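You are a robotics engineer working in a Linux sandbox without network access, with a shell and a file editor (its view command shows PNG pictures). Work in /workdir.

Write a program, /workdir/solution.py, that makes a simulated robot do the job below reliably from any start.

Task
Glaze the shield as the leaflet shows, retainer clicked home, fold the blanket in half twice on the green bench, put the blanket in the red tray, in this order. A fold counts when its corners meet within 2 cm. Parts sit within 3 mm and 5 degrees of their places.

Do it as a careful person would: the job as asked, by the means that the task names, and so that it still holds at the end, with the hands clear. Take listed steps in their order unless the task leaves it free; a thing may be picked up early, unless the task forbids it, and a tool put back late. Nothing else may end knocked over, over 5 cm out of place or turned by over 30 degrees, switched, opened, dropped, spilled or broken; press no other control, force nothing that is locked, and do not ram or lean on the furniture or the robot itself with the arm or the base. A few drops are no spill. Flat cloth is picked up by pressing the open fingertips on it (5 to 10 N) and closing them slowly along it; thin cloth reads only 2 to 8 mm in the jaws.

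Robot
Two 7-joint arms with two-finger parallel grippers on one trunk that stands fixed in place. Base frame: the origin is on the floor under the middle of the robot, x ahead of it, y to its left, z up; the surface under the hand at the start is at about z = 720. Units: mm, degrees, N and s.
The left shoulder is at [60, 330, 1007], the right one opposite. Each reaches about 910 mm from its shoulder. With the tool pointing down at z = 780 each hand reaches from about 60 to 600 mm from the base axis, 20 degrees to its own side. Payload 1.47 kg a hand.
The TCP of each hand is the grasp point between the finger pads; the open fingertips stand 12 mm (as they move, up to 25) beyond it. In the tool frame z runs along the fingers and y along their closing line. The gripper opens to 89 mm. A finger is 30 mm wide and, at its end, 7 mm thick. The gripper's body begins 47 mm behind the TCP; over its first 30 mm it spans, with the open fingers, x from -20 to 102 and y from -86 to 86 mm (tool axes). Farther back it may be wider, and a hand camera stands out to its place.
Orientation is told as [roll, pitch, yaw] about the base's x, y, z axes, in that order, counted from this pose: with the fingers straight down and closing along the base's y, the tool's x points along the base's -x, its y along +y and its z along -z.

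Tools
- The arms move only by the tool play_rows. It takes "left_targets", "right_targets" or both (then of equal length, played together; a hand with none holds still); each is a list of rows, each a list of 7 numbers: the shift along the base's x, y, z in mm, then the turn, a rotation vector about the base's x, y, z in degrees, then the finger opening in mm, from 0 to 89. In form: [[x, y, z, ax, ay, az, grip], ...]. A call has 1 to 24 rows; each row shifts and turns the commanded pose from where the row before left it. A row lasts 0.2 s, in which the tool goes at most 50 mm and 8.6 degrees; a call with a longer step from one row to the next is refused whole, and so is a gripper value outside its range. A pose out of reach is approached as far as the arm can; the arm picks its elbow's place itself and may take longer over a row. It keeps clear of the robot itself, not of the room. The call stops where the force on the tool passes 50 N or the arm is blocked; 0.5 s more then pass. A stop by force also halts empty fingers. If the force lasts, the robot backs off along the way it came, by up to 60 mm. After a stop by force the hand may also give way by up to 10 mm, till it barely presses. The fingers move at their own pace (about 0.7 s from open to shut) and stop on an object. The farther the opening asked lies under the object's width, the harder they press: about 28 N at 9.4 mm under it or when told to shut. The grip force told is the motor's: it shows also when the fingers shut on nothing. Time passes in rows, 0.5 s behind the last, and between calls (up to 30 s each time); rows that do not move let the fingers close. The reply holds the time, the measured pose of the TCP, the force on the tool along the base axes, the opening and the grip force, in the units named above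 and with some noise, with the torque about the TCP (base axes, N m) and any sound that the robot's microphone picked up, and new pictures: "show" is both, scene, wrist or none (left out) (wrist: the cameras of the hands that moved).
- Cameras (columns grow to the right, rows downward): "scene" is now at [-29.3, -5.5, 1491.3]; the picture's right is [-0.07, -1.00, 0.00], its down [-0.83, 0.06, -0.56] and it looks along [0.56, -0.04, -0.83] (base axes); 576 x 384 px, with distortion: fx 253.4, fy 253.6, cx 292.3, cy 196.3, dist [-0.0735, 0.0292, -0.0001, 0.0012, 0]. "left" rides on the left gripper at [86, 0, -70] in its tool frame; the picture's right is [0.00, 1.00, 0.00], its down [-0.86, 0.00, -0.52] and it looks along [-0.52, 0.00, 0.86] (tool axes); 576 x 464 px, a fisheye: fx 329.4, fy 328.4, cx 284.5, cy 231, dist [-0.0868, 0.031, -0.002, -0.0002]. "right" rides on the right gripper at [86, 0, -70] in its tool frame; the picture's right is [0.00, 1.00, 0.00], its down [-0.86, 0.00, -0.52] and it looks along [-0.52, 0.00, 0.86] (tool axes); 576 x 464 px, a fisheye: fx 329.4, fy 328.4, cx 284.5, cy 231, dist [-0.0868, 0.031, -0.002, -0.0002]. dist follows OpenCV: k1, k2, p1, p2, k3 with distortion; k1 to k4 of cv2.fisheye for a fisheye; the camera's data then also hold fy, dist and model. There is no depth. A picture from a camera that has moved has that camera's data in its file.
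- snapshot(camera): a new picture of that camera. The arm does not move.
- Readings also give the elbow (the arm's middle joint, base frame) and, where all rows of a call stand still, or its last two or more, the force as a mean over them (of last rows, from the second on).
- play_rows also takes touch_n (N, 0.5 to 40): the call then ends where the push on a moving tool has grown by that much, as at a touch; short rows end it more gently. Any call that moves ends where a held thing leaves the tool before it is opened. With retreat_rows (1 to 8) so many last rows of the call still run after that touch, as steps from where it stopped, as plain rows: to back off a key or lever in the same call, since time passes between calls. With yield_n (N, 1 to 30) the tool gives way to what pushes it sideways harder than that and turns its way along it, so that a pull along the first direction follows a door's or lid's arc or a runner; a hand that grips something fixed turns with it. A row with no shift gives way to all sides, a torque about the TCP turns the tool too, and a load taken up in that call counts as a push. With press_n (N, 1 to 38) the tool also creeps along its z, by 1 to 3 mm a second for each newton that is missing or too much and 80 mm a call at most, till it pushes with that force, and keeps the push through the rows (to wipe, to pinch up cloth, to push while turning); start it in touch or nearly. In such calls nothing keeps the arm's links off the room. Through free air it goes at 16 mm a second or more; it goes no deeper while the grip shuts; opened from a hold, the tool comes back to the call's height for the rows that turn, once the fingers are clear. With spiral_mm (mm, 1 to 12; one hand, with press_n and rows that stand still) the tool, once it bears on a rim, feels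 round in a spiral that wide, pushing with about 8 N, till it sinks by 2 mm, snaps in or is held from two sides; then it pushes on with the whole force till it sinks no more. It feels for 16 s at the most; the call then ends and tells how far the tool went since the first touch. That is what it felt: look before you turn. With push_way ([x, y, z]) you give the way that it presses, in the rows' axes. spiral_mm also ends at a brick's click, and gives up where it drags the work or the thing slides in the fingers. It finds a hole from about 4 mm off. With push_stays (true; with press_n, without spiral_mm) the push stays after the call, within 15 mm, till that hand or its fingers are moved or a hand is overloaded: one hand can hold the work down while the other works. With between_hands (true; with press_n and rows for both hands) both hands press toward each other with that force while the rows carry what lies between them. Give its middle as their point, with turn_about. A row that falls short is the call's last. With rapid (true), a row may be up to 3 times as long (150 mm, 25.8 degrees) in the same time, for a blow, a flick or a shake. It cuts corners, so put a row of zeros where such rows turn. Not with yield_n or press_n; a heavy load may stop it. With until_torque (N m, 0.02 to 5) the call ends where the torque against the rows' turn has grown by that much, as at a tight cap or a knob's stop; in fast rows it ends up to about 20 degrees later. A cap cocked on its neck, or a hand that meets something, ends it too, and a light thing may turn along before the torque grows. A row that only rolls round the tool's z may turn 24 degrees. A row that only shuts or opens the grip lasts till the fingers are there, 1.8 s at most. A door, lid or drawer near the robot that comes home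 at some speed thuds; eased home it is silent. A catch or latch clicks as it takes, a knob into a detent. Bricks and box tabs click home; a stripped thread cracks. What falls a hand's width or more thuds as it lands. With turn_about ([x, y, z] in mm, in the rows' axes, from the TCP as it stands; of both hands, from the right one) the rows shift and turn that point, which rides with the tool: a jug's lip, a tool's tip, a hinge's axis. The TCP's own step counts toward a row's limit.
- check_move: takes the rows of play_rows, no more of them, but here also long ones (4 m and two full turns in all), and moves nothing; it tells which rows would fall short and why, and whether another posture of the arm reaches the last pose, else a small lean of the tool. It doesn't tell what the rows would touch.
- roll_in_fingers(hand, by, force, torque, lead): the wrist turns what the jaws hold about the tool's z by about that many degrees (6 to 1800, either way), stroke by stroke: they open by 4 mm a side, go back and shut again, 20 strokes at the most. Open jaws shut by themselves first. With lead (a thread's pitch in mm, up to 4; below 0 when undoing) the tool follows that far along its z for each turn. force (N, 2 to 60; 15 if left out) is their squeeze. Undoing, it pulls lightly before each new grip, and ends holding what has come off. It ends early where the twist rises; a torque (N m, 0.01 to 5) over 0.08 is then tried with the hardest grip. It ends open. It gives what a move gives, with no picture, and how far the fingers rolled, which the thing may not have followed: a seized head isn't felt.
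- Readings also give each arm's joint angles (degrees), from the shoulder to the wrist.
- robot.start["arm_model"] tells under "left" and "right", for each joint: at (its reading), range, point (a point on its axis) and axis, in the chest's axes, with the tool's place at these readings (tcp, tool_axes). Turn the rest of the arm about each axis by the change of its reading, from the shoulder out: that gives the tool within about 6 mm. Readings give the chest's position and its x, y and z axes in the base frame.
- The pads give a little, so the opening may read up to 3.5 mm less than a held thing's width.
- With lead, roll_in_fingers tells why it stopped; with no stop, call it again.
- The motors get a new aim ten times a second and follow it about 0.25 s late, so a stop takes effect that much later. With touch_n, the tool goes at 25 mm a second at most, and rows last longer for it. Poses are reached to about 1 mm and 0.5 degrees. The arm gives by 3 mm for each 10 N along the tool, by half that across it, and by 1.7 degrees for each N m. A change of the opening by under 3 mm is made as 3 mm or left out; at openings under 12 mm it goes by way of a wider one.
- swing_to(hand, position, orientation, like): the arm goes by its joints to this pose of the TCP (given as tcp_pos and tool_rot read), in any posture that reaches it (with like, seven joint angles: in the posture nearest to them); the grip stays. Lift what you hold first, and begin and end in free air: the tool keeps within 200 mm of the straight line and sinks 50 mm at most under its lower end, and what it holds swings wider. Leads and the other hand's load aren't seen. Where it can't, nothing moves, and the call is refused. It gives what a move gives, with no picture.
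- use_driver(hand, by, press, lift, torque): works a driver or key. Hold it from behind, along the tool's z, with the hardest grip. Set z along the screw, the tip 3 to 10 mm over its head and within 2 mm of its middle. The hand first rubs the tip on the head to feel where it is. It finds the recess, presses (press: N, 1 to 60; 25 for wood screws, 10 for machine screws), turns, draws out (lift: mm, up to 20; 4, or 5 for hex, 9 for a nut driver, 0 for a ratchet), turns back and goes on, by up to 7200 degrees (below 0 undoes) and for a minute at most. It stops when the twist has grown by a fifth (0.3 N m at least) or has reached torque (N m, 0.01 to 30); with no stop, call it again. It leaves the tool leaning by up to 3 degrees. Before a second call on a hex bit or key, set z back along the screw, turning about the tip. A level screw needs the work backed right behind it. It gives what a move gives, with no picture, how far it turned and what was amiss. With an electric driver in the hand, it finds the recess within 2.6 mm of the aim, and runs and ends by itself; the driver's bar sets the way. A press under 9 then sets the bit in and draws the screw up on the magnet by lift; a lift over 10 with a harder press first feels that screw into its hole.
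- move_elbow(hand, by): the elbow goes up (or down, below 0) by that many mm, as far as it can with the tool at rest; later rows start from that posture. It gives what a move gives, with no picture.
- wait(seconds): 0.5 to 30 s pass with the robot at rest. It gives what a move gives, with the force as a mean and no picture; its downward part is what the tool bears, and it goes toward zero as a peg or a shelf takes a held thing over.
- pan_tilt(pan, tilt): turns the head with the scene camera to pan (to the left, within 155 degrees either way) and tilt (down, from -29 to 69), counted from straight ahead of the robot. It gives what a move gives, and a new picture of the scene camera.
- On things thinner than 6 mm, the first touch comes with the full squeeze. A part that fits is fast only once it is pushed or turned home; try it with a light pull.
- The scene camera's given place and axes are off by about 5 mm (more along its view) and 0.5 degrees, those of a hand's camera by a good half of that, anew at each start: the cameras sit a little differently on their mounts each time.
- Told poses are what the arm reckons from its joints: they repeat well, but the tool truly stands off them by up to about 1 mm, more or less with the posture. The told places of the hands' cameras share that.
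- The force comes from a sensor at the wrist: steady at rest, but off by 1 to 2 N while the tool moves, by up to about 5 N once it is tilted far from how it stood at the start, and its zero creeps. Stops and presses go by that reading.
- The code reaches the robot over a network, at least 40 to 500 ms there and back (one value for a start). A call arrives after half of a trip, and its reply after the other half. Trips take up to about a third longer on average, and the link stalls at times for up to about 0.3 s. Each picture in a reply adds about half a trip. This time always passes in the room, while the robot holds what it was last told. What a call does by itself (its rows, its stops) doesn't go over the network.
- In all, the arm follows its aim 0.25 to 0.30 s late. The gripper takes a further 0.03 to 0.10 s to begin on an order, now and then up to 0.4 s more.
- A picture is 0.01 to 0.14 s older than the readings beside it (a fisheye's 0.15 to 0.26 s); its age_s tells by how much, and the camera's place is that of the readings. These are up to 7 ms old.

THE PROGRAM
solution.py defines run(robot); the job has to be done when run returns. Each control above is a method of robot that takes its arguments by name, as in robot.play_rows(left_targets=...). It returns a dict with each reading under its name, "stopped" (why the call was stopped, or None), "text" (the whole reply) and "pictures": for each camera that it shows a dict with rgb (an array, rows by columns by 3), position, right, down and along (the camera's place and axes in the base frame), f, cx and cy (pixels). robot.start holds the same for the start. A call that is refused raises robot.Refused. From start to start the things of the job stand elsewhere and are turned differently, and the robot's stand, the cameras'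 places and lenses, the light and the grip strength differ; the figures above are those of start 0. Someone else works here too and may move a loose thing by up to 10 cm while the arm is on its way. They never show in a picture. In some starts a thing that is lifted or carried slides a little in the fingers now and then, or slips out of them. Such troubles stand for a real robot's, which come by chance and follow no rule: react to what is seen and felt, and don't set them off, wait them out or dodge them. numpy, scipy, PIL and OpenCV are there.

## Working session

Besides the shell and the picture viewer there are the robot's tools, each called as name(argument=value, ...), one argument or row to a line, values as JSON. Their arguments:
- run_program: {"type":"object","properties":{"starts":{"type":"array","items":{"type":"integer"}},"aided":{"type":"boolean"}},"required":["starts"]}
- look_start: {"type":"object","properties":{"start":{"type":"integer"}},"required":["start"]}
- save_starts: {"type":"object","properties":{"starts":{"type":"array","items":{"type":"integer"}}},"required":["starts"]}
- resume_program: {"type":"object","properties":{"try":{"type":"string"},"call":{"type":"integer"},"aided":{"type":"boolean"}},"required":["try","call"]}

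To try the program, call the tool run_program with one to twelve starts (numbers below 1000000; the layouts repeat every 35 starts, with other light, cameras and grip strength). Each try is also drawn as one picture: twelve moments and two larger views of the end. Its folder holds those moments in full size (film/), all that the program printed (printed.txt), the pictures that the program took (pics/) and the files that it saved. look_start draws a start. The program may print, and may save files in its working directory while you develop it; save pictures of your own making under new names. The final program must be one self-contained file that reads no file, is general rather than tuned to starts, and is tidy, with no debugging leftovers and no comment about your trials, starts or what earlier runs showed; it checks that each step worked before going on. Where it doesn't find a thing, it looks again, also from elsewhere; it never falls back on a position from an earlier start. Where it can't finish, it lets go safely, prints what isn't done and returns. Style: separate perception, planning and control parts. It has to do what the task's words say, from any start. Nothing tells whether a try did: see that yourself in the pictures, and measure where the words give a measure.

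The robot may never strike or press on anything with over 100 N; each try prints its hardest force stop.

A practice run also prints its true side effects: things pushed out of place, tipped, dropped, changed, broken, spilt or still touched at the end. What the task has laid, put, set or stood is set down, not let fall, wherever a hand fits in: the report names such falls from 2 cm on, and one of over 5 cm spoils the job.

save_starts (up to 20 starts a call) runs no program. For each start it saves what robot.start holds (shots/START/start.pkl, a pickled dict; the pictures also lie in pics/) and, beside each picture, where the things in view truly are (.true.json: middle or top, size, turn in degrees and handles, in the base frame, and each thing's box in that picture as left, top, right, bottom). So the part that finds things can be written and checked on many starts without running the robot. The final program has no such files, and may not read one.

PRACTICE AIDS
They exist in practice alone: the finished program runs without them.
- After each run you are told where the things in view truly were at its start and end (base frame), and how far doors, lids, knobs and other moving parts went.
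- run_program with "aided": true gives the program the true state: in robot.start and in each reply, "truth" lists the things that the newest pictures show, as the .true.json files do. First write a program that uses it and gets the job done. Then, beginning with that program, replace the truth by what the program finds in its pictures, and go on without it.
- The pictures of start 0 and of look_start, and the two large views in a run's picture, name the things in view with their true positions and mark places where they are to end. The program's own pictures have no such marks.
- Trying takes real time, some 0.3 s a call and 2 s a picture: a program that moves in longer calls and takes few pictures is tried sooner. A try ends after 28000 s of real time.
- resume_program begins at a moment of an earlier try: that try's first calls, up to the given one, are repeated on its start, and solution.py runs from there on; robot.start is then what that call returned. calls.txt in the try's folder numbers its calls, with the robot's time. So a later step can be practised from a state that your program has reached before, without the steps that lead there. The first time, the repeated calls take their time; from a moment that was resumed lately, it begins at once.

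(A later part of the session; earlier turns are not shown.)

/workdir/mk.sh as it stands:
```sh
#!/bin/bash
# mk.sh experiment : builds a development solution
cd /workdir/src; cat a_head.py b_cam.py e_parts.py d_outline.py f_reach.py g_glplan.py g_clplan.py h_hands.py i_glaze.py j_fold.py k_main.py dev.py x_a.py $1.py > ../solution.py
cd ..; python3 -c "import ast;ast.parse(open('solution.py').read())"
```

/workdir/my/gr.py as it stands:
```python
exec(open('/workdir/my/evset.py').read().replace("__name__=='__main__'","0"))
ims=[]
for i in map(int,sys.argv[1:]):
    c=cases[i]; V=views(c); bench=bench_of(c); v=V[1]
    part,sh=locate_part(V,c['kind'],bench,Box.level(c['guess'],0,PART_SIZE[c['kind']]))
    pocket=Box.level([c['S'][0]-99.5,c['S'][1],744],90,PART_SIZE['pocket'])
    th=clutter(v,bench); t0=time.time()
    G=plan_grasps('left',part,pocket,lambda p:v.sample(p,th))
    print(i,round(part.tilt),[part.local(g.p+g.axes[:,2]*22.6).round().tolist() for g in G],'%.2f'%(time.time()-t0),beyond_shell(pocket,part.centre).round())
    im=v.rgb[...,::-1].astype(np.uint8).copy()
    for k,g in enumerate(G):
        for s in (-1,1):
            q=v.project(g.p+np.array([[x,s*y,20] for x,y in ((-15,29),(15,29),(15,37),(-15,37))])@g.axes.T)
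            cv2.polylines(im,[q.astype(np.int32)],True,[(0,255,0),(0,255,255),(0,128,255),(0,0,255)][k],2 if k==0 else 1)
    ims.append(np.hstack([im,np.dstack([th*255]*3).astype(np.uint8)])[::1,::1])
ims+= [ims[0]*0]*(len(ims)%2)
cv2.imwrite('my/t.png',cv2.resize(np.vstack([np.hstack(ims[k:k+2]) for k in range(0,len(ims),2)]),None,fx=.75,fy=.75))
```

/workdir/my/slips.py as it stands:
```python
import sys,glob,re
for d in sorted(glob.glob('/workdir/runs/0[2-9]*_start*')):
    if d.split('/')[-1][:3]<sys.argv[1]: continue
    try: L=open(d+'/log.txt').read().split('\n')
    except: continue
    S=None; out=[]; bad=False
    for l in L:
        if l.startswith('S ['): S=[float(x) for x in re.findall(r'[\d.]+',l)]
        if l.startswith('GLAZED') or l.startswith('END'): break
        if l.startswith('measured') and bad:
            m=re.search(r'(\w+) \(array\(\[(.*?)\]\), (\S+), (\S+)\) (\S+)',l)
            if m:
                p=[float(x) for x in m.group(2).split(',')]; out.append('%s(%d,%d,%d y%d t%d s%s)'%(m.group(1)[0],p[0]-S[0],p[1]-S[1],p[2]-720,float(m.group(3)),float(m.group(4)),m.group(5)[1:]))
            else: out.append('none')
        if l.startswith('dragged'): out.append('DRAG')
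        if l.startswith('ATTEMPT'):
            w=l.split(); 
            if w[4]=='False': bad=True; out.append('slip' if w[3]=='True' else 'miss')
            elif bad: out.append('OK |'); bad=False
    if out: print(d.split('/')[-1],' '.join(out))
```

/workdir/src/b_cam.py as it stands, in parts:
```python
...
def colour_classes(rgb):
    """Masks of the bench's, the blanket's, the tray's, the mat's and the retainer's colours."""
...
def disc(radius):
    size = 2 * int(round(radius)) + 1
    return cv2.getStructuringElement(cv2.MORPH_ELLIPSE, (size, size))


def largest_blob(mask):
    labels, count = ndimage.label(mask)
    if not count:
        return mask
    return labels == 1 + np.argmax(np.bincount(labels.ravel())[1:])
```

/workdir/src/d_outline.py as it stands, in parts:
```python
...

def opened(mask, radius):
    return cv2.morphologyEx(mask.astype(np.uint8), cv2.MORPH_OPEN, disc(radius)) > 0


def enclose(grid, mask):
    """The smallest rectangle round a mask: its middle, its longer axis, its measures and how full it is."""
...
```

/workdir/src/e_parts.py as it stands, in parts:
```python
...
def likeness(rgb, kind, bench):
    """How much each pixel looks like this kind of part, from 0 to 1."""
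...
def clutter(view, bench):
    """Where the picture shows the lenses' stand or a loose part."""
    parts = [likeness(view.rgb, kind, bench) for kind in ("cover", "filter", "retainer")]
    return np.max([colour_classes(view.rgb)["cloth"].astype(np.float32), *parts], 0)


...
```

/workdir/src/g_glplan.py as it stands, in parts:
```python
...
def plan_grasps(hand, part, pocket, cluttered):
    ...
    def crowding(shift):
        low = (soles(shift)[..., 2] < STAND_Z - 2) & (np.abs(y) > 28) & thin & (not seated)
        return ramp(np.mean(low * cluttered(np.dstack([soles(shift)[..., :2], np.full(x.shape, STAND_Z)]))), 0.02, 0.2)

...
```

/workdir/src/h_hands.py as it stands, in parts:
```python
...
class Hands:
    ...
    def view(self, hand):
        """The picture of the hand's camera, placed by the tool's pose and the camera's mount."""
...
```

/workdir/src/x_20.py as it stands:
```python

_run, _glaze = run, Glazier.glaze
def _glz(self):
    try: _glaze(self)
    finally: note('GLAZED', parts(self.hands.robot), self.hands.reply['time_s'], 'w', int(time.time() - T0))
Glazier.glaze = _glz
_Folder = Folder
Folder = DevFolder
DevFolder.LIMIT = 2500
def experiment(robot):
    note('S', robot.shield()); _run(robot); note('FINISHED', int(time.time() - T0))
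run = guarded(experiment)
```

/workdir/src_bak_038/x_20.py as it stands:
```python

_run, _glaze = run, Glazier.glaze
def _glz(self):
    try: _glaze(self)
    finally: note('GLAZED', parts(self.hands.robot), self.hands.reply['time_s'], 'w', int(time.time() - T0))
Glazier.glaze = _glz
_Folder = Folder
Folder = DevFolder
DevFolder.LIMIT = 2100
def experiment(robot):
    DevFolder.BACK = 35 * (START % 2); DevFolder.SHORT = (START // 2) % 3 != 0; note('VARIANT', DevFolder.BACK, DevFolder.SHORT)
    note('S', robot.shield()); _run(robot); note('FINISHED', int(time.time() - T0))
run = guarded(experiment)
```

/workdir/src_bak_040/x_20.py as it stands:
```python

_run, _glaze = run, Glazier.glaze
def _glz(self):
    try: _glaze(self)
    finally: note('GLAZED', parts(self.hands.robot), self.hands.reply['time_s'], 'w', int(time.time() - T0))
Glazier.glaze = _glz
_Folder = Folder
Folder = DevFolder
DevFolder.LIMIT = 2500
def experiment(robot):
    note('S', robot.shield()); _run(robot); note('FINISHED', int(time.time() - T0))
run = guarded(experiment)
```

View /workdir/my/t.png

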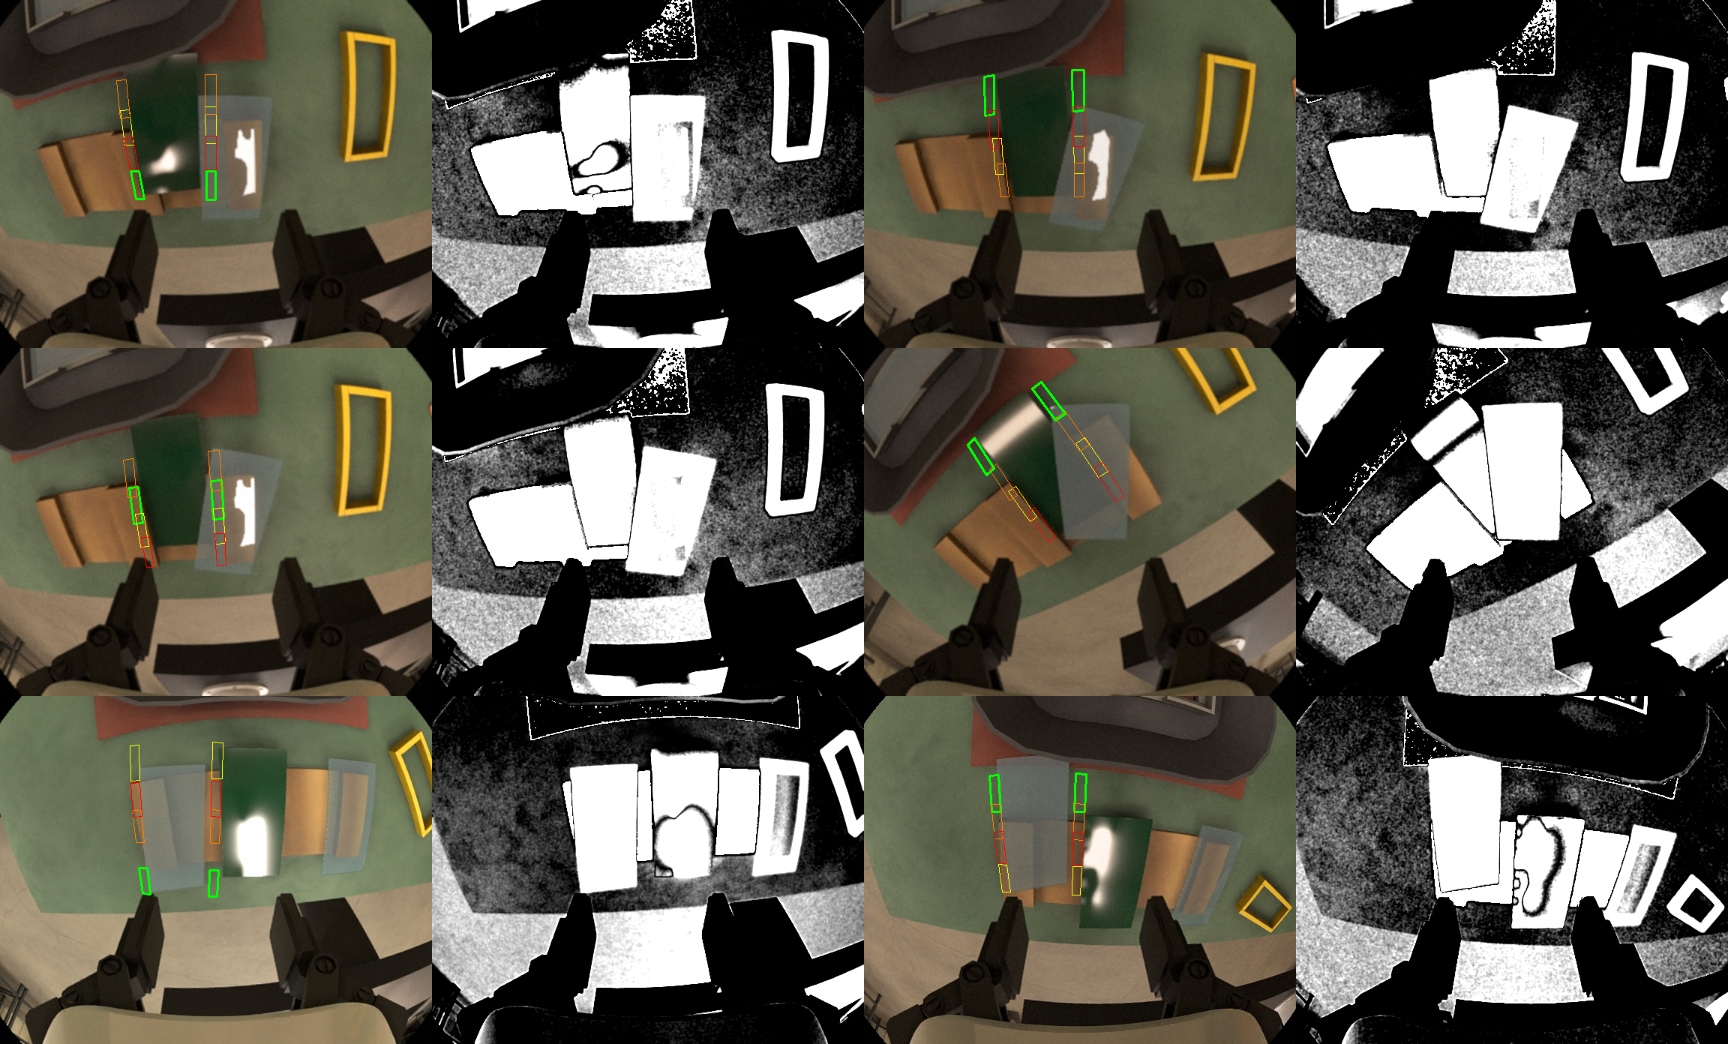

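```bash
cd /workdir && python3 - <<'E'
def sub(p,a,b):
    s=open(p).read(); assert s.count(a)==1,(p,a,s.count(a)); open(p,'w').write(s.replace(a,b))
sub('src/e_parts.py','''    parts = [likeness(view.rgb, kind, bench) for kind in ("cover", "filter", "retainer")]
    return np.max([colour_classes(view.rgb)["cloth"].astype(np.float32), *parts], 0)
''','''    parts = [likeness(view.rgb, kind, bench) > 0.7 for kind in ("cover", "filter", "retainer")]
    return opened(np.any([colour_classes(view.rgb)["cloth"], *parts], 0), 2).astype(np.float32)
''')
sub('src/g_glplan.py',"0.02, 0.2)","0.02, 0.4)")
s=open('src/d_outline.py').read()
f='''def opened(mask, radius):
    return cv2.morphologyEx(mask.astype(np.uint8), cv2.MORPH_OPEN, disc(radius)) > 0


'''
open('src/d_outline.py','w').write(s.replace(f,''))
sub('src/b_cam.py','def largest_blob(',f+'def largest_blob(')
E
python3 my/gr.py 244 247 249 256 83 298; ./mk.sh x_gl
```

```text
244 14 [[-28.0, 3.0, -13.0], [56.0, 3.0, -13.0], [0.0, 3.0, -13.0], [24.0, 3.0, -13.0]] 0.09 53.0
247 2 [[36.0, -0.0, -4.0], [-16.0, -0.0, -4.0], [-40.0, -0.0, -4.0], [8.0, -0.0, -4.0]] 0.07 56.0
249 2 [[32.0, -0.0, -4.0], [-16.0, -0.0, -4.0], [-40.0, -0.0, -4.0], [8.0, -0.0, -4.0]] 0.07 56.0
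256 2 [[-36.0, -0.0, -4.0], [16.0, -0.0, -4.0], [-8.0, -0.0, -4.0], [40.0, -0.0, -4.0]] 0.12 57.0
83 19 [[56.0, 5.0, -14.0], [-56.0, 5.0, -14.0], [32.0, 5.0, -14.0], [8.0, 5.0, -14.0]] 0.16 94.0
298 20 [[24.0, -5.0, -15.0], [-0.0, -5.0, -15.0], [-56.0, -5.0, -15.0], [-24.0, -5.0, -15.0]] 0.06 54.0
```

run_program(
  starts=[72,80,85,41,83,75,86,87,88,89,90,91],
  aided=true,
)

```text
start 72: the program ran to its end; ended at 352 s after 147 calls; force stops 0; side effects: none; picture: runs/040_start72/film.png
truly, at the start (base frame, mm): cover lens middle [441.0, 328.0, 733.0], turned -1.0 degrees; cover lens middle [437.0, 484.0, 733.0], turned -4.0 degrees; filter lens middle [444.0, 402.0, 733.0], turned 4.0 degrees; lens retainer middle [491.0, 211.0, 726.0], turned 3.0 degrees; blanket middle [612.0, -17.0, 739.0], its own corners [[651.0, 52.0, 721.0], [747.0, -47.0, 721.0], [519.0, -110.0, 721.0], [543.0, 121.0, 722.0]], 33% lying open; green bench top [695.0, 80.0, 720.0], turned -90.0 degrees; blanket tray top [610.0, -310.0, 724.0], turned -90.0 degrees; hand shield middle [706.0, 415.0, 744.0], turned -90.0 degrees
truly, at the end (base frame, mm): cover lens middle [602.0, 410.0, 739.0], turned -89.0 degrees; filter lens middle [604.0, 410.0, 736.0], turned -89.0 degrees; lens retainer middle [603.0, 410.0, 747.0], turned -89.0 degrees; blanket middle [612.0, -17.0, 739.0], its own corners [[651.0, 52.0, 721.0], [747.0, -47.0, 721.0], [519.0, -110.0, 721.0], [543.0, 121.0, 722.0]], 33% lying open; green bench top [695.0, 80.0, 720.0], turned -90.0 degrees; blanket tray top [610.0, -310.0, 724.0], turned -90.0 degrees; hand shield middle [702.0, 412.0, 744.0], turned -89.0 degrees; red tray middle [610.0, -310.0, 737.0], turned -90.0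 degrees

start 80: the program ran to its end; ended at 390 s after 183 calls; force stops 0; side effects: none; picture: runs/040_start80/film.png
truly, at the start (base frame, mm): cover lens middle [378.0, 319.0, 733.0], turned -13.0 degrees; cover lens middle [380.0, 490.0, 733.0], turned 14.0 degrees; filter lens middle [392.0, 407.0, 733.0], turned 4.0 degrees; lens retainer middle [427.0, 229.0, 726.0], turned -1.0 degrees; blanket middle [518.0, -18.0, 742.0], its own corners [[548.0, 44.0, 721.0], [640.0, -63.0, 721.0], [426.0, -76.0, 721.0], [472.0, 95.0, 721.0]], 25% lying open; green bench top [645.0, 80.0, 720.0], turned -90.0 degrees; blanket tray top [560.0, -310.0, 724.0], turned -90.0 degrees; hand shield middle [656.0, 415.0, 744.0], turned -90.0 degrees; red tray middle [560.0, -310.0, 737.0], turned -90.0 degrees
truly, at the end (base frame, mm): cover lens middle [554.0, 411.0, 739.0], turned -89.0 degrees; filter lens middle [555.0, 412.0, 736.0], turned -89.0 degrees; lens retainer middle [554.0, 412.0, 747.0], turned 91.0 degrees; blanket middle [518.0, -18.0, 742.0], its own corners [[548.0, 44.0, 721.0], [640.0, -63.0, 721.0], [426.0, -76.0, 721.0], [472.0, 95.0, 721.0]], 25% lying open; green bench top [645.0, 80.0, 720.0], turned -90.0 degrees; blanket tray top [560.0, -310.0, 724.0], turned -90.0 degrees; hand shield middle [653.0, 414.0, 744.0], turned -89.0 degrees; red tray middle [560.0, -310.0, 737.0], turned -90.0 degrees

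start 85: the program ran to its end; ended at 359 s after 190 calls; force stops 0; side effects: none; picture: runs/040_start85/film.png
truly, at the start (base frame, mm): cover lens middle [495.0, 220.0, 733.0], turned 4.0 degrees; cover lens middle [485.0, 390.0, 733.0], turned 0.0 degrees; filter lens middle [489.0, 312.0, 733.0], turned -1.0 degrees; lens retainer middle [512.0, 122.0, 726.0], turned -20.0 degrees; blanket middle [609.0, -92.0, 741.0], its own corners [[633.0, -30.0, 721.0], [733.0, -120.0, 722.0], [505.0, -169.0, 735.0], [542.0, 24.0, 722.0]], 29% lying open; green bench top [745.0, -20.0, 720.0], turned -90.0 degrees; blanket tray top [660.0, -410.0, 724.0], turned -90.0 degrees; hand shield middle [756.0, 315.0, 744.0], turned -90.0 degrees
truly, at the end (base frame, mm): cover lens middle [655.0, 311.0, 739.0], turned -89.0 degrees; filter lens middle [655.0, 311.0, 736.0], turned -89.0 degrees; lens retainer middle [655.0, 311.0, 747.0], turned -89.0 degrees; blanket middle [609.0, -92.0, 741.0], its own corners [[633.0, -30.0, 721.0], [733.0, -120.0, 722.0], [505.0, -169.0, 735.0], [542.0, 24.0, 722.0]], 29% lying open; green bench top [745.0, -20.0, 720.0], turned -90.0 degrees; blanket tray top [660.0, -410.0, 724.0], turned -90.0 degrees; hand shield middle [754.0, 313.0, 744.0], turned -89.0 degrees

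start 41: the program ran to its end; ended at 293 s after 126 calls; force stops 0; side effects: none; picture: runs/040_start41/film.png
truly, at the start (base frame, mm): cover lens middle [385.0, 270.0, 733.0], turned 0.0 degrees; cover lens middle [376.0, 446.0, 733.0], turned 9.0 degrees; filter lens middle [389.0, 351.0, 733.0], turned 7.0 degrees; lens retainer middle [341.0, -7.0, 726.0], turned 102.0 degrees; blanket middle [607.0, -4.0, 742.0], its own corners [[641.0, 69.0, 721.0], [724.0, -49.0, 721.0], [550.0, -108.0, 721.0], [536.0, 102.0, 721.0]], 24% lying open; blanket tray top [560.0, -360.0, 724.0], turned -90.0 degrees; hand shield middle [656.0, 365.0, 744.0], turned -90.0 degrees; red tray middle [560.0, -360.0, 737.0], turned -90.0 degrees
truly, at the end (base frame, mm): cover lens middle [553.0, 361.0, 739.0], turned -89.0 degrees; filter lens middle [553.0, 361.0, 736.0], turned -89.0 degrees; lens retainer middle [553.0, 361.0, 747.0], turned 91.0 degrees; blanket middle [607.0, -4.0, 742.0], its own corners [[641.0, 69.0, 721.0], [724.0, -49.0, 721.0], [550.0, -108.0, 721.0], [536.0, 102.0, 721.0]], 24% lying open; blanket tray top [560.0, -360.0, 724.0], turned -90.0 degrees; hand shield middle [652.0, 363.0, 744.0], turned -89.0 degrees; red tray middle [560.0, -360.0, 737.0], turned -90.0 degrees

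start 83: the program ran to its end; ended at 253 s after 113 calls; force stops 0; side effects: none; picture: runs/040_start83/film.png
truly, at the start (base frame, mm): cover lens middle [485.0, 270.0, 733.0], turned 0.0 degrees; cover lens middle [490.0, 437.0, 733.0], turned 1.0 degrees; filter lens middle [482.0, 362.0, 733.0], turned 3.0 degrees; lens retainer middle [450.0, 144.0, 726.0], turned 68.0 degrees; blanket middle [691.0, -32.0, 739.0], its own corners [[730.0, 39.0, 721.0], [812.0, -68.0, 722.0], [563.0, -98.0, 721.0], [649.0, 99.0, 722.0]], 30% lying open; blanket tray top [660.0, -360.0, 724.0], turned -90.0 degrees; red tray middle [660.0, -360.0, 737.0], turned -90.0 degrees
truly, at the end (base frame, mm): cover lens middle [655.0, 363.0, 739.0], turned -90.0 degrees; filter lens middle [655.0, 363.0, 736.0], turned -89.0 degrees; lens retainer middle [655.0, 363.0, 747.0], turned 90.0 degrees; blanket middle [691.0, -32.0, 739.0], its own corners [[730.0, 39.0, 721.0], [812.0, -68.0, 722.0], [563.0, -98.0, 721.0], [649.0, 99.0, 722.0]], 30% lying open; blanket tray top [660.0, -360.0, 724.0], turned -90.0 degrees; hand shield middle [754.0, 364.0, 744.0], turned -90.0 degrees

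start 75: the program ran to its end; ended at 266 s after 132 calls; force stops 0; side effects: none; picture: runs/040_start75/film.png
truly, at the start (base frame, mm): cover lens middle [389.0, 227.0, 733.0], turned 1.0 degrees; cover lens middle [379.0, 389.0, 733.0], turned 8.0 degrees; filter lens middle [390.0, 299.0, 733.0], turned -3.0 degrees; lens retainer middle [560.0, 156.0, 726.0], turned 0.0 degrees; blanket middle [512.0, -114.0, 742.0], its own corners [[534.0, -61.0, 721.0], [631.0, -139.0, 721.0], [427.0, -201.0, 721.0], [432.0, -4.0, 721.0]], 25% lying open; green bench top [645.0, -20.0, 720.0], turned -90.0 degrees; blanket tray top [560.0, -410.0, 724.0], turned -90.0 degrees; red tray middle [560.0, -410.0, 737.0], turned -90.0 degrees; hand shield middle [656.0, 315.0, 744.0], turned -90.0 degrees
truly, at the end (base frame, mm): cover lens middle [555.0, 311.0, 739.0], turned -89.0 degrees; filter lens middle [556.0, 310.0, 736.0], turned -89.0 degrees; lens retainer middle [555.0, 311.0, 747.0], turned -89.0 degrees; blanket middle [512.0, -114.0, 742.0], its own corners [[534.0, -61.0, 721.0], [631.0, -139.0, 721.0], [427.0, -201.0, 721.0], [432.0, -4.0, 721.0]], 25% lying open; green bench top [645.0, -20.0, 720.0], turned -90.0 degrees; blanket tray top [560.0, -410.0, 724.0], turned -90.0 degrees; hand shield middle [654.0, 313.0, 744.0], turned -89.0 degrees; red tray middle [560.0, -410.0, 737.0], turned -90.0 degrees

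start 86: the program ran to its end; ended at 179 s after 84 calls; force stops 0; side effects: none; picture: runs/040_start86/film.png
truly, at the start (base frame, mm): cover lens middle [431.0, 316.0, 733.0], turned -4.0 degrees; cover lens middle [446.0, 489.0, 733.0], turned 3.0 degrees; filter lens middle [439.0, 411.0, 733.0], turned 6.0 degrees; lens retainer middle [544.0, 231.0, 726.0], turned -10.0 degrees; blanket middle [550.0, -10.0, 738.0], its own corners [[575.0, 53.0, 721.0], [670.0, -49.0, 724.0], [468.0, -87.0, 721.0], [444.0, 103.0, 722.0]], 33% lying open; green bench top [695.0, 80.0, 720.0], turned -90.0 degrees; blanket tray top [610.0, -310.0, 724.0], turned -90.0 degrees; red tray middle [610.0, -310.0, 737.0], turned -90.0 degrees; leaflet middle [863.0, -244.0, 853.0], turned -91.0 degrees
truly, at the end (base frame, mm): cover lens middle [603.0, 411.0, 739.0], turned -89.0 degrees; filter lens middle [604.0, 411.0, 736.0], turned -89.0 degrees; lens retainer middle [604.0, 411.0, 747.0], turned -89.0 degrees; blanket middle [550.0, -10.0, 738.0], its own corners [[575.0, 53.0, 721.0], [670.0, -49.0, 724.0], [468.0, -87.0, 721.0], [444.0, 103.0, 722.0]], 33% lying open; green bench top [695.0, 80.0, 720.0], turned -90.0 degrees; blanket tray top [610.0, -310.0, 724.0], turned -90.0 degrees; hand shield middle [702.0, 412.0, 744.0], turned -89.0 degrees; red tray middle [610.0, -310.0, 737.0], turned -90.0 degrees

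start 87: the program ran to its end; ended at 373 s after 162 calls; force stops 0; side effects: none; picture: runs/040_start87/film.png
truly, at the start (base frame, mm): cover lens middle [447.0, 168.0, 733.0], turned -1.0 degrees; cover lens middle [428.0, 335.0, 733.0], turned -5.0 degrees; filter lens middle [437.0, 248.0, 733.0], turned -6.0 degrees; lens retainer middle [560.0, 69.0, 726.0], turned -3.0 degrees; blanket middle [532.0, -121.0, 743.0], its own corners [[568.0, -60.0, 721.0], [650.0, -162.0, 726.0], [424.0, -162.0, 721.0], [482.0, -16.0, 721.0]], 23% lying open; green bench top [695.0, -70.0, 720.0], turned -90.0 degrees; blanket tray top [610.0, -460.0, 724.0], turned -90.0 degrees; hand shield middle [706.0, 265.0, 744.0], turned -90.0 degrees; red tray middle [610.0, -460.0, 737.0], turned -90.0 degrees
truly, at the end (base frame, mm): cover lens middle [597.0, 259.0, 739.0], turned -88.0 degrees; filter lens middle [597.0, 259.0, 736.0], turned -88.0 degrees; lens retainer middle [597.0, 259.0, 747.0], turned -88.0 degrees; blanket middle [532.0, -121.0, 743.0], its own corners [[568.0, -60.0, 721.0], [650.0, -162.0, 726.0], [424.0, -162.0, 721.0], [482.0, -16.0, 721.0]], 23% lying open; green bench top [695.0, -70.0, 720.0], turned -90.0 degrees; blanket tray top [610.0, -460.0, 724.0], turned -90.0 degrees; hand shield middle [696.0, 262.0, 744.0], turned -88.0 degrees; red tray middle [610.0, -460.0, 737.0], turned -90.0 degrees

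start 88: the program ran to its end; ended at 338 s after 171 calls; force stops 0; side effects: none; picture: runs/040_start88/film.png
truly, at the start (base frame, mm): cover lens middle [487.0, 317.0, 733.0], turned -11.0 degrees; cover lens middle [486.0, 486.0, 733.0], turned 9.0 degrees; filter lens middle [487.0, 410.0, 733.0], turned -2.0 degrees; lens retainer middle [457.0, 173.0, 726.0], turned -78.0 degrees; blanket middle [645.0, -19.0, 739.0], its own corners [[686.0, 68.0, 721.0], [775.0, -52.0, 721.0], [537.0, -53.0, 721.0], [591.0, 109.0, 722.0]], 30% lying open; green bench top [745.0, 80.0, 720.0], turned -90.0 degrees; blanket tray top [660.0, -310.0, 724.0], turned -90.0 degrees; hand shield middle [756.0, 415.0, 744.0], turned -90.0 degrees
truly, at the end (base frame, mm): cover lens middle [653.0, 410.0, 739.0], turned -89.0 degrees; filter lens middle [654.0, 411.0, 736.0], turned -89.0 degrees; lens retainer middle [653.0, 411.0, 747.0], turned -89.0 degrees; blanket middle [645.0, -19.0, 739.0], its own corners [[686.0, 68.0, 721.0], [775.0, -52.0, 721.0], [537.0, -53.0, 721.0], [591.0, 109.0, 722.0]], 30% lying open; green bench top [745.0, 80.0, 720.0], turned -90.0 degrees; blanket tray top [660.0, -310.0, 724.0], turned -90.0 degrees; hand shield middle [752.0, 413.0, 744.0], turned -89.0 degrees

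start 89: the program ran to its end; ended at 326 s after 124 calls; force stops 0; side effects: none; picture: runs/040_start89/film.png
truly, at the start (base frame, mm): cover lens middle [383.0, 367.0, 733.0], turned 7.0 degrees; cover lens middle [383.0, 546.0, 733.0], turned 4.0 degrees; filter lens middle [388.0, 461.0, 733.0], turned 2.0 degrees; lens retainer middle [409.0, 277.0, 726.0], turned 21.0 degrees; blanket middle [497.0, 33.0, 741.0], its own corners [[524.0, 113.0, 721.0], [610.0, -8.0, 721.0], [387.0, -23.0, 721.0], [421.0, 143.0, 722.0]], 26% lying open; green bench top [645.0, 130.0, 720.0], turned -90.0 degrees; blanket tray top [560.0, -260.0, 724.0], turned -90.0 degrees; hand shield middle [656.0, 465.0, 744.0], turned -90.0 degrees
truly, at the end (base frame, mm): cover lens middle [554.0, 461.0, 739.0], turned -89.0 degrees; filter lens middle [554.0, 461.0, 736.0], turned -89.0 degrees; lens retainer middle [554.0, 461.0, 747.0], turned -89.0 degrees; blanket middle [497.0, 33.0, 741.0], its own corners [[524.0, 113.0, 721.0], [610.0, -8.0, 721.0], [387.0, -23.0, 721.0], [421.0, 143.0, 722.0]], 26% lying open; green bench top [645.0, 130.0, 720.0], turned -90.0 degrees; blanket tray top [560.0, -260.0, 724.0], turned -90.0 degrees; hand shield middle [653.0, 463.0, 744.0], turned -89.0 degrees; red tray middle [560.0, -260.0, 737.0], turned -90.0 degrees

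start 90: the program ran to its end; ended at 179 s after 83 calls; force stops 0; side effects: none; picture: runs/040_start90/film.png
truly, at the start (base frame, mm): cover lens middle [385.0, 320.0, 733.0], turned 0.0 degrees; cover lens middle [385.0, 490.0, 733.0], turned 0.0 degrees; filter lens middle [385.0, 409.0, 733.0], turned 7.0 degrees; lens retainer middle [512.0, 239.0, 726.0], turned -10.0 degrees; blanket middle [600.0, 5.0, 743.0], its own corners [[673.0, 60.0, 721.0], [706.0, -71.0, 721.0], [493.0, -58.0, 721.0], [582.0, 139.0, 723.0]], 25% lying open; green bench top [645.0, 80.0, 720.0], turned -90.0 degrees; blanket tray top [560.0, -310.0, 724.0], turned -90.0 degrees; hand shield middle [656.0, 415.0, 744.0], turned -90.0 degrees; red tray middle [560.0, -310.0, 737.0], turned -90.0 degrees
truly, at the end (base frame, mm): cover lens middle [553.0, 411.0, 739.0], turned -89.0 degrees; filter lens middle [554.0, 411.0, 736.0], turned -89.0 degrees; lens retainer middle [554.0, 411.0, 747.0], turned -89.0 degrees; blanket middle [600.0, 5.0, 743.0], its own corners [[673.0, 60.0, 721.0], [706.0, -71.0, 721.0], [493.0, -58.0, 721.0], [582.0, 139.0, 723.0]], 25% lying open; green bench top [645.0, 80.0, 720.0], turned -90.0 degrees; blanket tray top [560.0, -310.0, 724.0], turned -90.0 degrees; hand shield middle [653.0, 413.0, 744.0], turned -89.0 degrees; red tray middle [560.0, -310.0, 737.0], turned -90.0 degrees

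start 91: the program ran to its end; ended at 560 s after 276 calls; force stops 0; side effects: none; picture: runs/040_start91/film.png
truly, at the start (base frame, mm): cover lens middle [495.0, 324.0, 733.0], turned 10.0 degrees; cover lens middle [475.0, 487.0, 733.0], turned 13.0 degrees; filter lens middle [481.0, 408.0, 733.0], turned -2.0 degrees; lens retainer middle [544.0, 221.0, 726.0], turned -1.0 degrees; blanket middle [658.0, -24.0, 739.0], its own corners [[679.0, 34.0, 721.0], [774.0, -75.0, 722.0], [546.0, -92.0, 721.0], [609.0, 80.0, 747.0]], 31% lying open; green bench top [745.0, 80.0, 720.0], turned -90.0 degrees; blanket tray top [660.0, -310.0, 724.0], turned -90.0 degrees; hand shield middle [756.0, 415.0, 744.0], turned -90.0 degrees; red tray middle [660.0, -310.0, 737.0], turned -90.0 degrees
truly, at the end (base frame, mm): cover lens middle [652.0, 410.0, 739.0], turned -89.0 degrees; filter lens middle [653.0, 410.0, 736.0], turned -89.0 degrees; lens retainer middle [652.0, 410.0, 747.0], turned -89.0 degrees; blanket middle [658.0, -24.0, 739.0], its own corners [[679.0, 34.0, 721.0], [774.0, -75.0, 722.0], [546.0, -92.0, 721.0], [609.0, 80.0, 747.0]], 31% lying open; green bench top [745.0, 80.0, 720.0], turned -90.0 degrees; blanket tray top [660.0, -310.0, 724.0], turned -90.0 degrees; hand shield middle [751.0, 412.0, 744.0], turned -89.0 degrees
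```

```bash
cd /workdir; for b in 038 039; do for d in runs/${b}_start*; do echo $d $(stat -c %y $d/v | cut -c12-19) $(ls -t $d/v | tail -1 | xargs -I{} stat -c %y $d/v/{} | cut -c12-19) $(grep -c ROUND $d/log.txt) $(grep FINISHED $d/log.txt); done; done; head -12 runs/040_start86/calls.txt | cut -c1-250; ls runs/040_start86; ls runs/040_start86/pics | head -8; python3 my/slips.py 040; df -h /workdir | tail -1
```

```text
runs/038_start71 00:06:04 23:28:28 1 FINISHED 2270
runs/038_start72 00:01:21 23:27:41 0 FINISHED 2222
runs/038_start73 00:03:19 23:27:42 0 FINISHED 2192
runs/038_start74 00:05:50 23:28:36 1 FINISHED 2250
runs/038_start75 00:02:52 23:28:30 1 FINISHED 2198
runs/038_start76 00:02:39 23:28:34 1 FINISHED 2192
runs/038_start77 00:02:32 23:27:41 1 FINISHED 2105
runs/038_start78 00:06:07 23:27:41 0 FINISHED 2321
runs/038_start79 00:05:39 23:27:39 1 FINISHED 2294
runs/038_start80 23:38:14 23:28:34 0 FINISHED 597
runs/038_start81 00:01:05 23:27:42 1 FINISHED 2164
runs/038_start82 00:04:14 23:28:32 0 FINISHED 2347
runs/039_start72 00:31:15 00:19:49 0 FINISHED 723
runs/039_start73 01:03:49 00:19:47 1 FINISHED 2658
runs/039_start74 00:59:20 00:19:47 1 FINISHED 2391
runs/039_start75 01:00:00 00:20:37 1 FINISHED 2595
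runs/039_start76 01:03:07 00:20:40 1 FINISHED 2560
runs/039_start78 00:59:21 00:19:48 0 FINISHED 2589
runs/039_start80 00:25:45 00:20:35 0 FINISHED 327
runs/039_start81 01:12:52 00:20:42 1 FINISHED 3147
runs/039_start82 00:59:37 00:20:39 1 FINISHED 2567
runs/039_start83 01:08:08 00:19:48 1 FINISHED 2916
runs/039_start84 01:04:33 00:20:42 1 FINISHED 2755
runs/039_start85 00:20:28 00:19:47 0 FINISHED 57
1 2.1 s swing_to
2 5.9 s swing_to
3 7.5 s play_rows
4 10.9 s play_rows
5 12.6 s play_rows
6 14.8 s play_rows
7 17.1 s play_rows
8 20.2 s play_rows
9 21.6 s play_rows
10 22.5 s move_elbow
11 23.7 s play_rows
12 27.1 s play_rows
calls.log
calls.txt
film
film.png
log.txt
pics
printed.txt
solution.py
v
000_left.json
000_left.png
000_right.json
000_right.png
000_scene.json
000_scene.png
004_left.json
004_left.png
040_start41 slip c(-277,80,14 y9 t0 s.97) OK | miss r(-302,-292,8 y102 t1 s.99) slip r(-313,-372,9 y102 t1 s.99) OK |
040_start72 miss c(-264,-81,13 y0 t0 s.89) miss c(-263,-81,13 y0 t1 s.88) slip c(-264,-87,14 y0 t1 s.94) OK | miss c(-268,63,12 y176 t0 s.97) slip c(-267,69,13 y177 t0 s.99) OK | slip r(-216,-203,8 y3 t0 s.00) OK |
040_start75 slip c(-173,58,49 y5 t0 s.99) slip c(-274,73,16 y8 t0 s.00) OK | slip r(-81,29,36 y96 t5 s.94) OK |
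040_start80 slip f(-101,29,25 y173 t0 s.91) slip f(-116,25,21 y-2 t10 s.68) slip f(-253,-8,14 y5 t0 s.98) OK | slip c(-165,64,46 y15 t0 s.88) slip c(-276,74,13 y13 t0 s.99) OK | slip r(-102,24,32 y93 t0 s.96) OK |
040_start83 slip f(-99,20,23 y0 t1 s.91) slip f(-272,-4,14 y2 t0 s.96) OK |
040_start85 miss c(-271,65,13 y0 t1 s.99) slip c(-270,75,14 y0 t0 s.99) miss c(-269,70,14 y0 t1 s.00) slip c(-270,75,15 y0 t1 s.99) miss c(-270,70,14 y0 t1 s.00) slip c(-270,75,15 y0 t1 s.99) miss c(-270,65,14 y1 t1 s.99) slip c(-271,74,14 y0 t1 s.99) miss c(-270,69,15 y1 t1 s.00) slip c(-270,75,13 y0 t1 s.99) OK |
040_start87 miss c(-279,63,13 y-1 t0 s.96) slip c(-278,70,13 y175 t0 s.92) slip c(-85,25,25 y176 t0 s.58) c(-85,25,25 y176 t0 s.87) slip c(-277,70,13 y-2 t0 s.96) slip c(-112,27,24 y119 t10 s.79) slip c(-277,70,14 y175 t0 s.91) slip f(-268,-16,15 y174 t1 s.97) OK |
040_start88 slip c(-98,35,23 y152 t0 s.97) slip c(-267,-97,12 y169 t0 s.00) OK | slip c(-105,27,25 y148 t0 s.94) slip c(-269,71,13 y8 t0 s.99) slip c(-95,33,23 y6 t0 s.00) slip c(-269,71,13 y9 t0 s.00) OK |
040_start89 slip c(-96,10,25 y91 t0 s.87) slip c(-272,-97,13 y7 t0 s.00) OK | slip c(-271,76,12 y10 t0 s.99) OK |
040_start91 miss c(-260,-92,13 y10 t1 s.95) slip c(-260,-92,13 y10 t1 s.95) slip c(-200,-68,35 y26 t24 s.93) slip c(-261,-90,14 y9 t1 s.96) slip c(-129,-3,26 y0 t25 s.82) slip c(-261,-92,11 y9 t0 s.94) OK | slip f(-251,-31,13 y5 t14 s.91) slip f(-274,-9,15 y175 t1 s.99) slip f(-178,-15,18 y28 t1 s.32) f(-174,-7,44 y16 t38 s.64) slip f(-276,-9,15 y-2 t0 s.92) OK | slip none c(-102,8,22 y91 t8 s.43) c(-127,29,36 y0 t13 s.36) none c(-128,49,13 y-178 t23 s.33) c(-201,128,3 y7 t4 s.94) miss c(-200,134,3 y7 t3 s.00) slip c(-280,71,14 y13 t0 s.00) slip c(-248,78,13 y12 t0 s.99) OK |
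/dev/vda        252G  7.5G   74G  10% /
```

```bash
cd /workdir && sed -i 's/DevFolder.LIMIT = 2500/DevFolder.LIMIT = 4800/' src/x_20.py && ./mk.sh x_20 && timeout 200 python3 my/mock.py 0 | tail -3; cat my/cs.py
```

```text
FINISHED 54
Not done: folding the blanket and laying it in the tray (the blanket could not be folded neatly in time)
time 3614.299999999969
"""compact cloth story: cs.py batch [starts]"""
import sys,glob,re,ast,numpy as np
b=sys.argv[1]
for d in sorted(glob.glob('/workdir/runs/%s_start*'%b),key=lambda d:int(d.split('start')[-1])):
    k=d.split('start')[-1]
    if sys.argv[2:] and k not in sys.argv[2:]: continue
    out=[]; L=open(d+'/log.txt').read().split('\n'); last=None; ends=0; w=0
    for l in L:
        m=re.match(r'## (\w+) call (\d+) t (\S+) w (\d+) (\[\[.*?\]\]) (\[.*?\])',l)
        if m: last=np.array(ast.literal_eval(m.group(5))); call=m.group(2); w=m.group(4); g=ast.literal_eval(m.group(6))
        if l.startswith('GLAZED'): out.append('glazed '+l[-16:])
        elif l.startswith('end '): out.append('e%.0f'%float(l.split()[1]))
        elif l.startswith('square'): out.append('\n   #%s w%s sq %s z%s d%d'%(call,w,re.sub(r'\s+',' ',l[7:]),(last[:,2]-720).tolist(),g[4]-g[5]))
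        elif l.startswith('patch'): out.append('\n      #%s w%s %s gaps %s z%s'%(call,w,l,g,(last[:,2]-720).tolist()))
        elif l.startswith(('ear','peel','ROUND','clear','no room','ledge','FINISHED','CRASH')): out.append(' '.join(l.split()[:4 if l[0]=='R' else 2]))
        elif l.startswith('## smoothed'): out.append('SMOOTH')
    print(k,' '.join(out))
```

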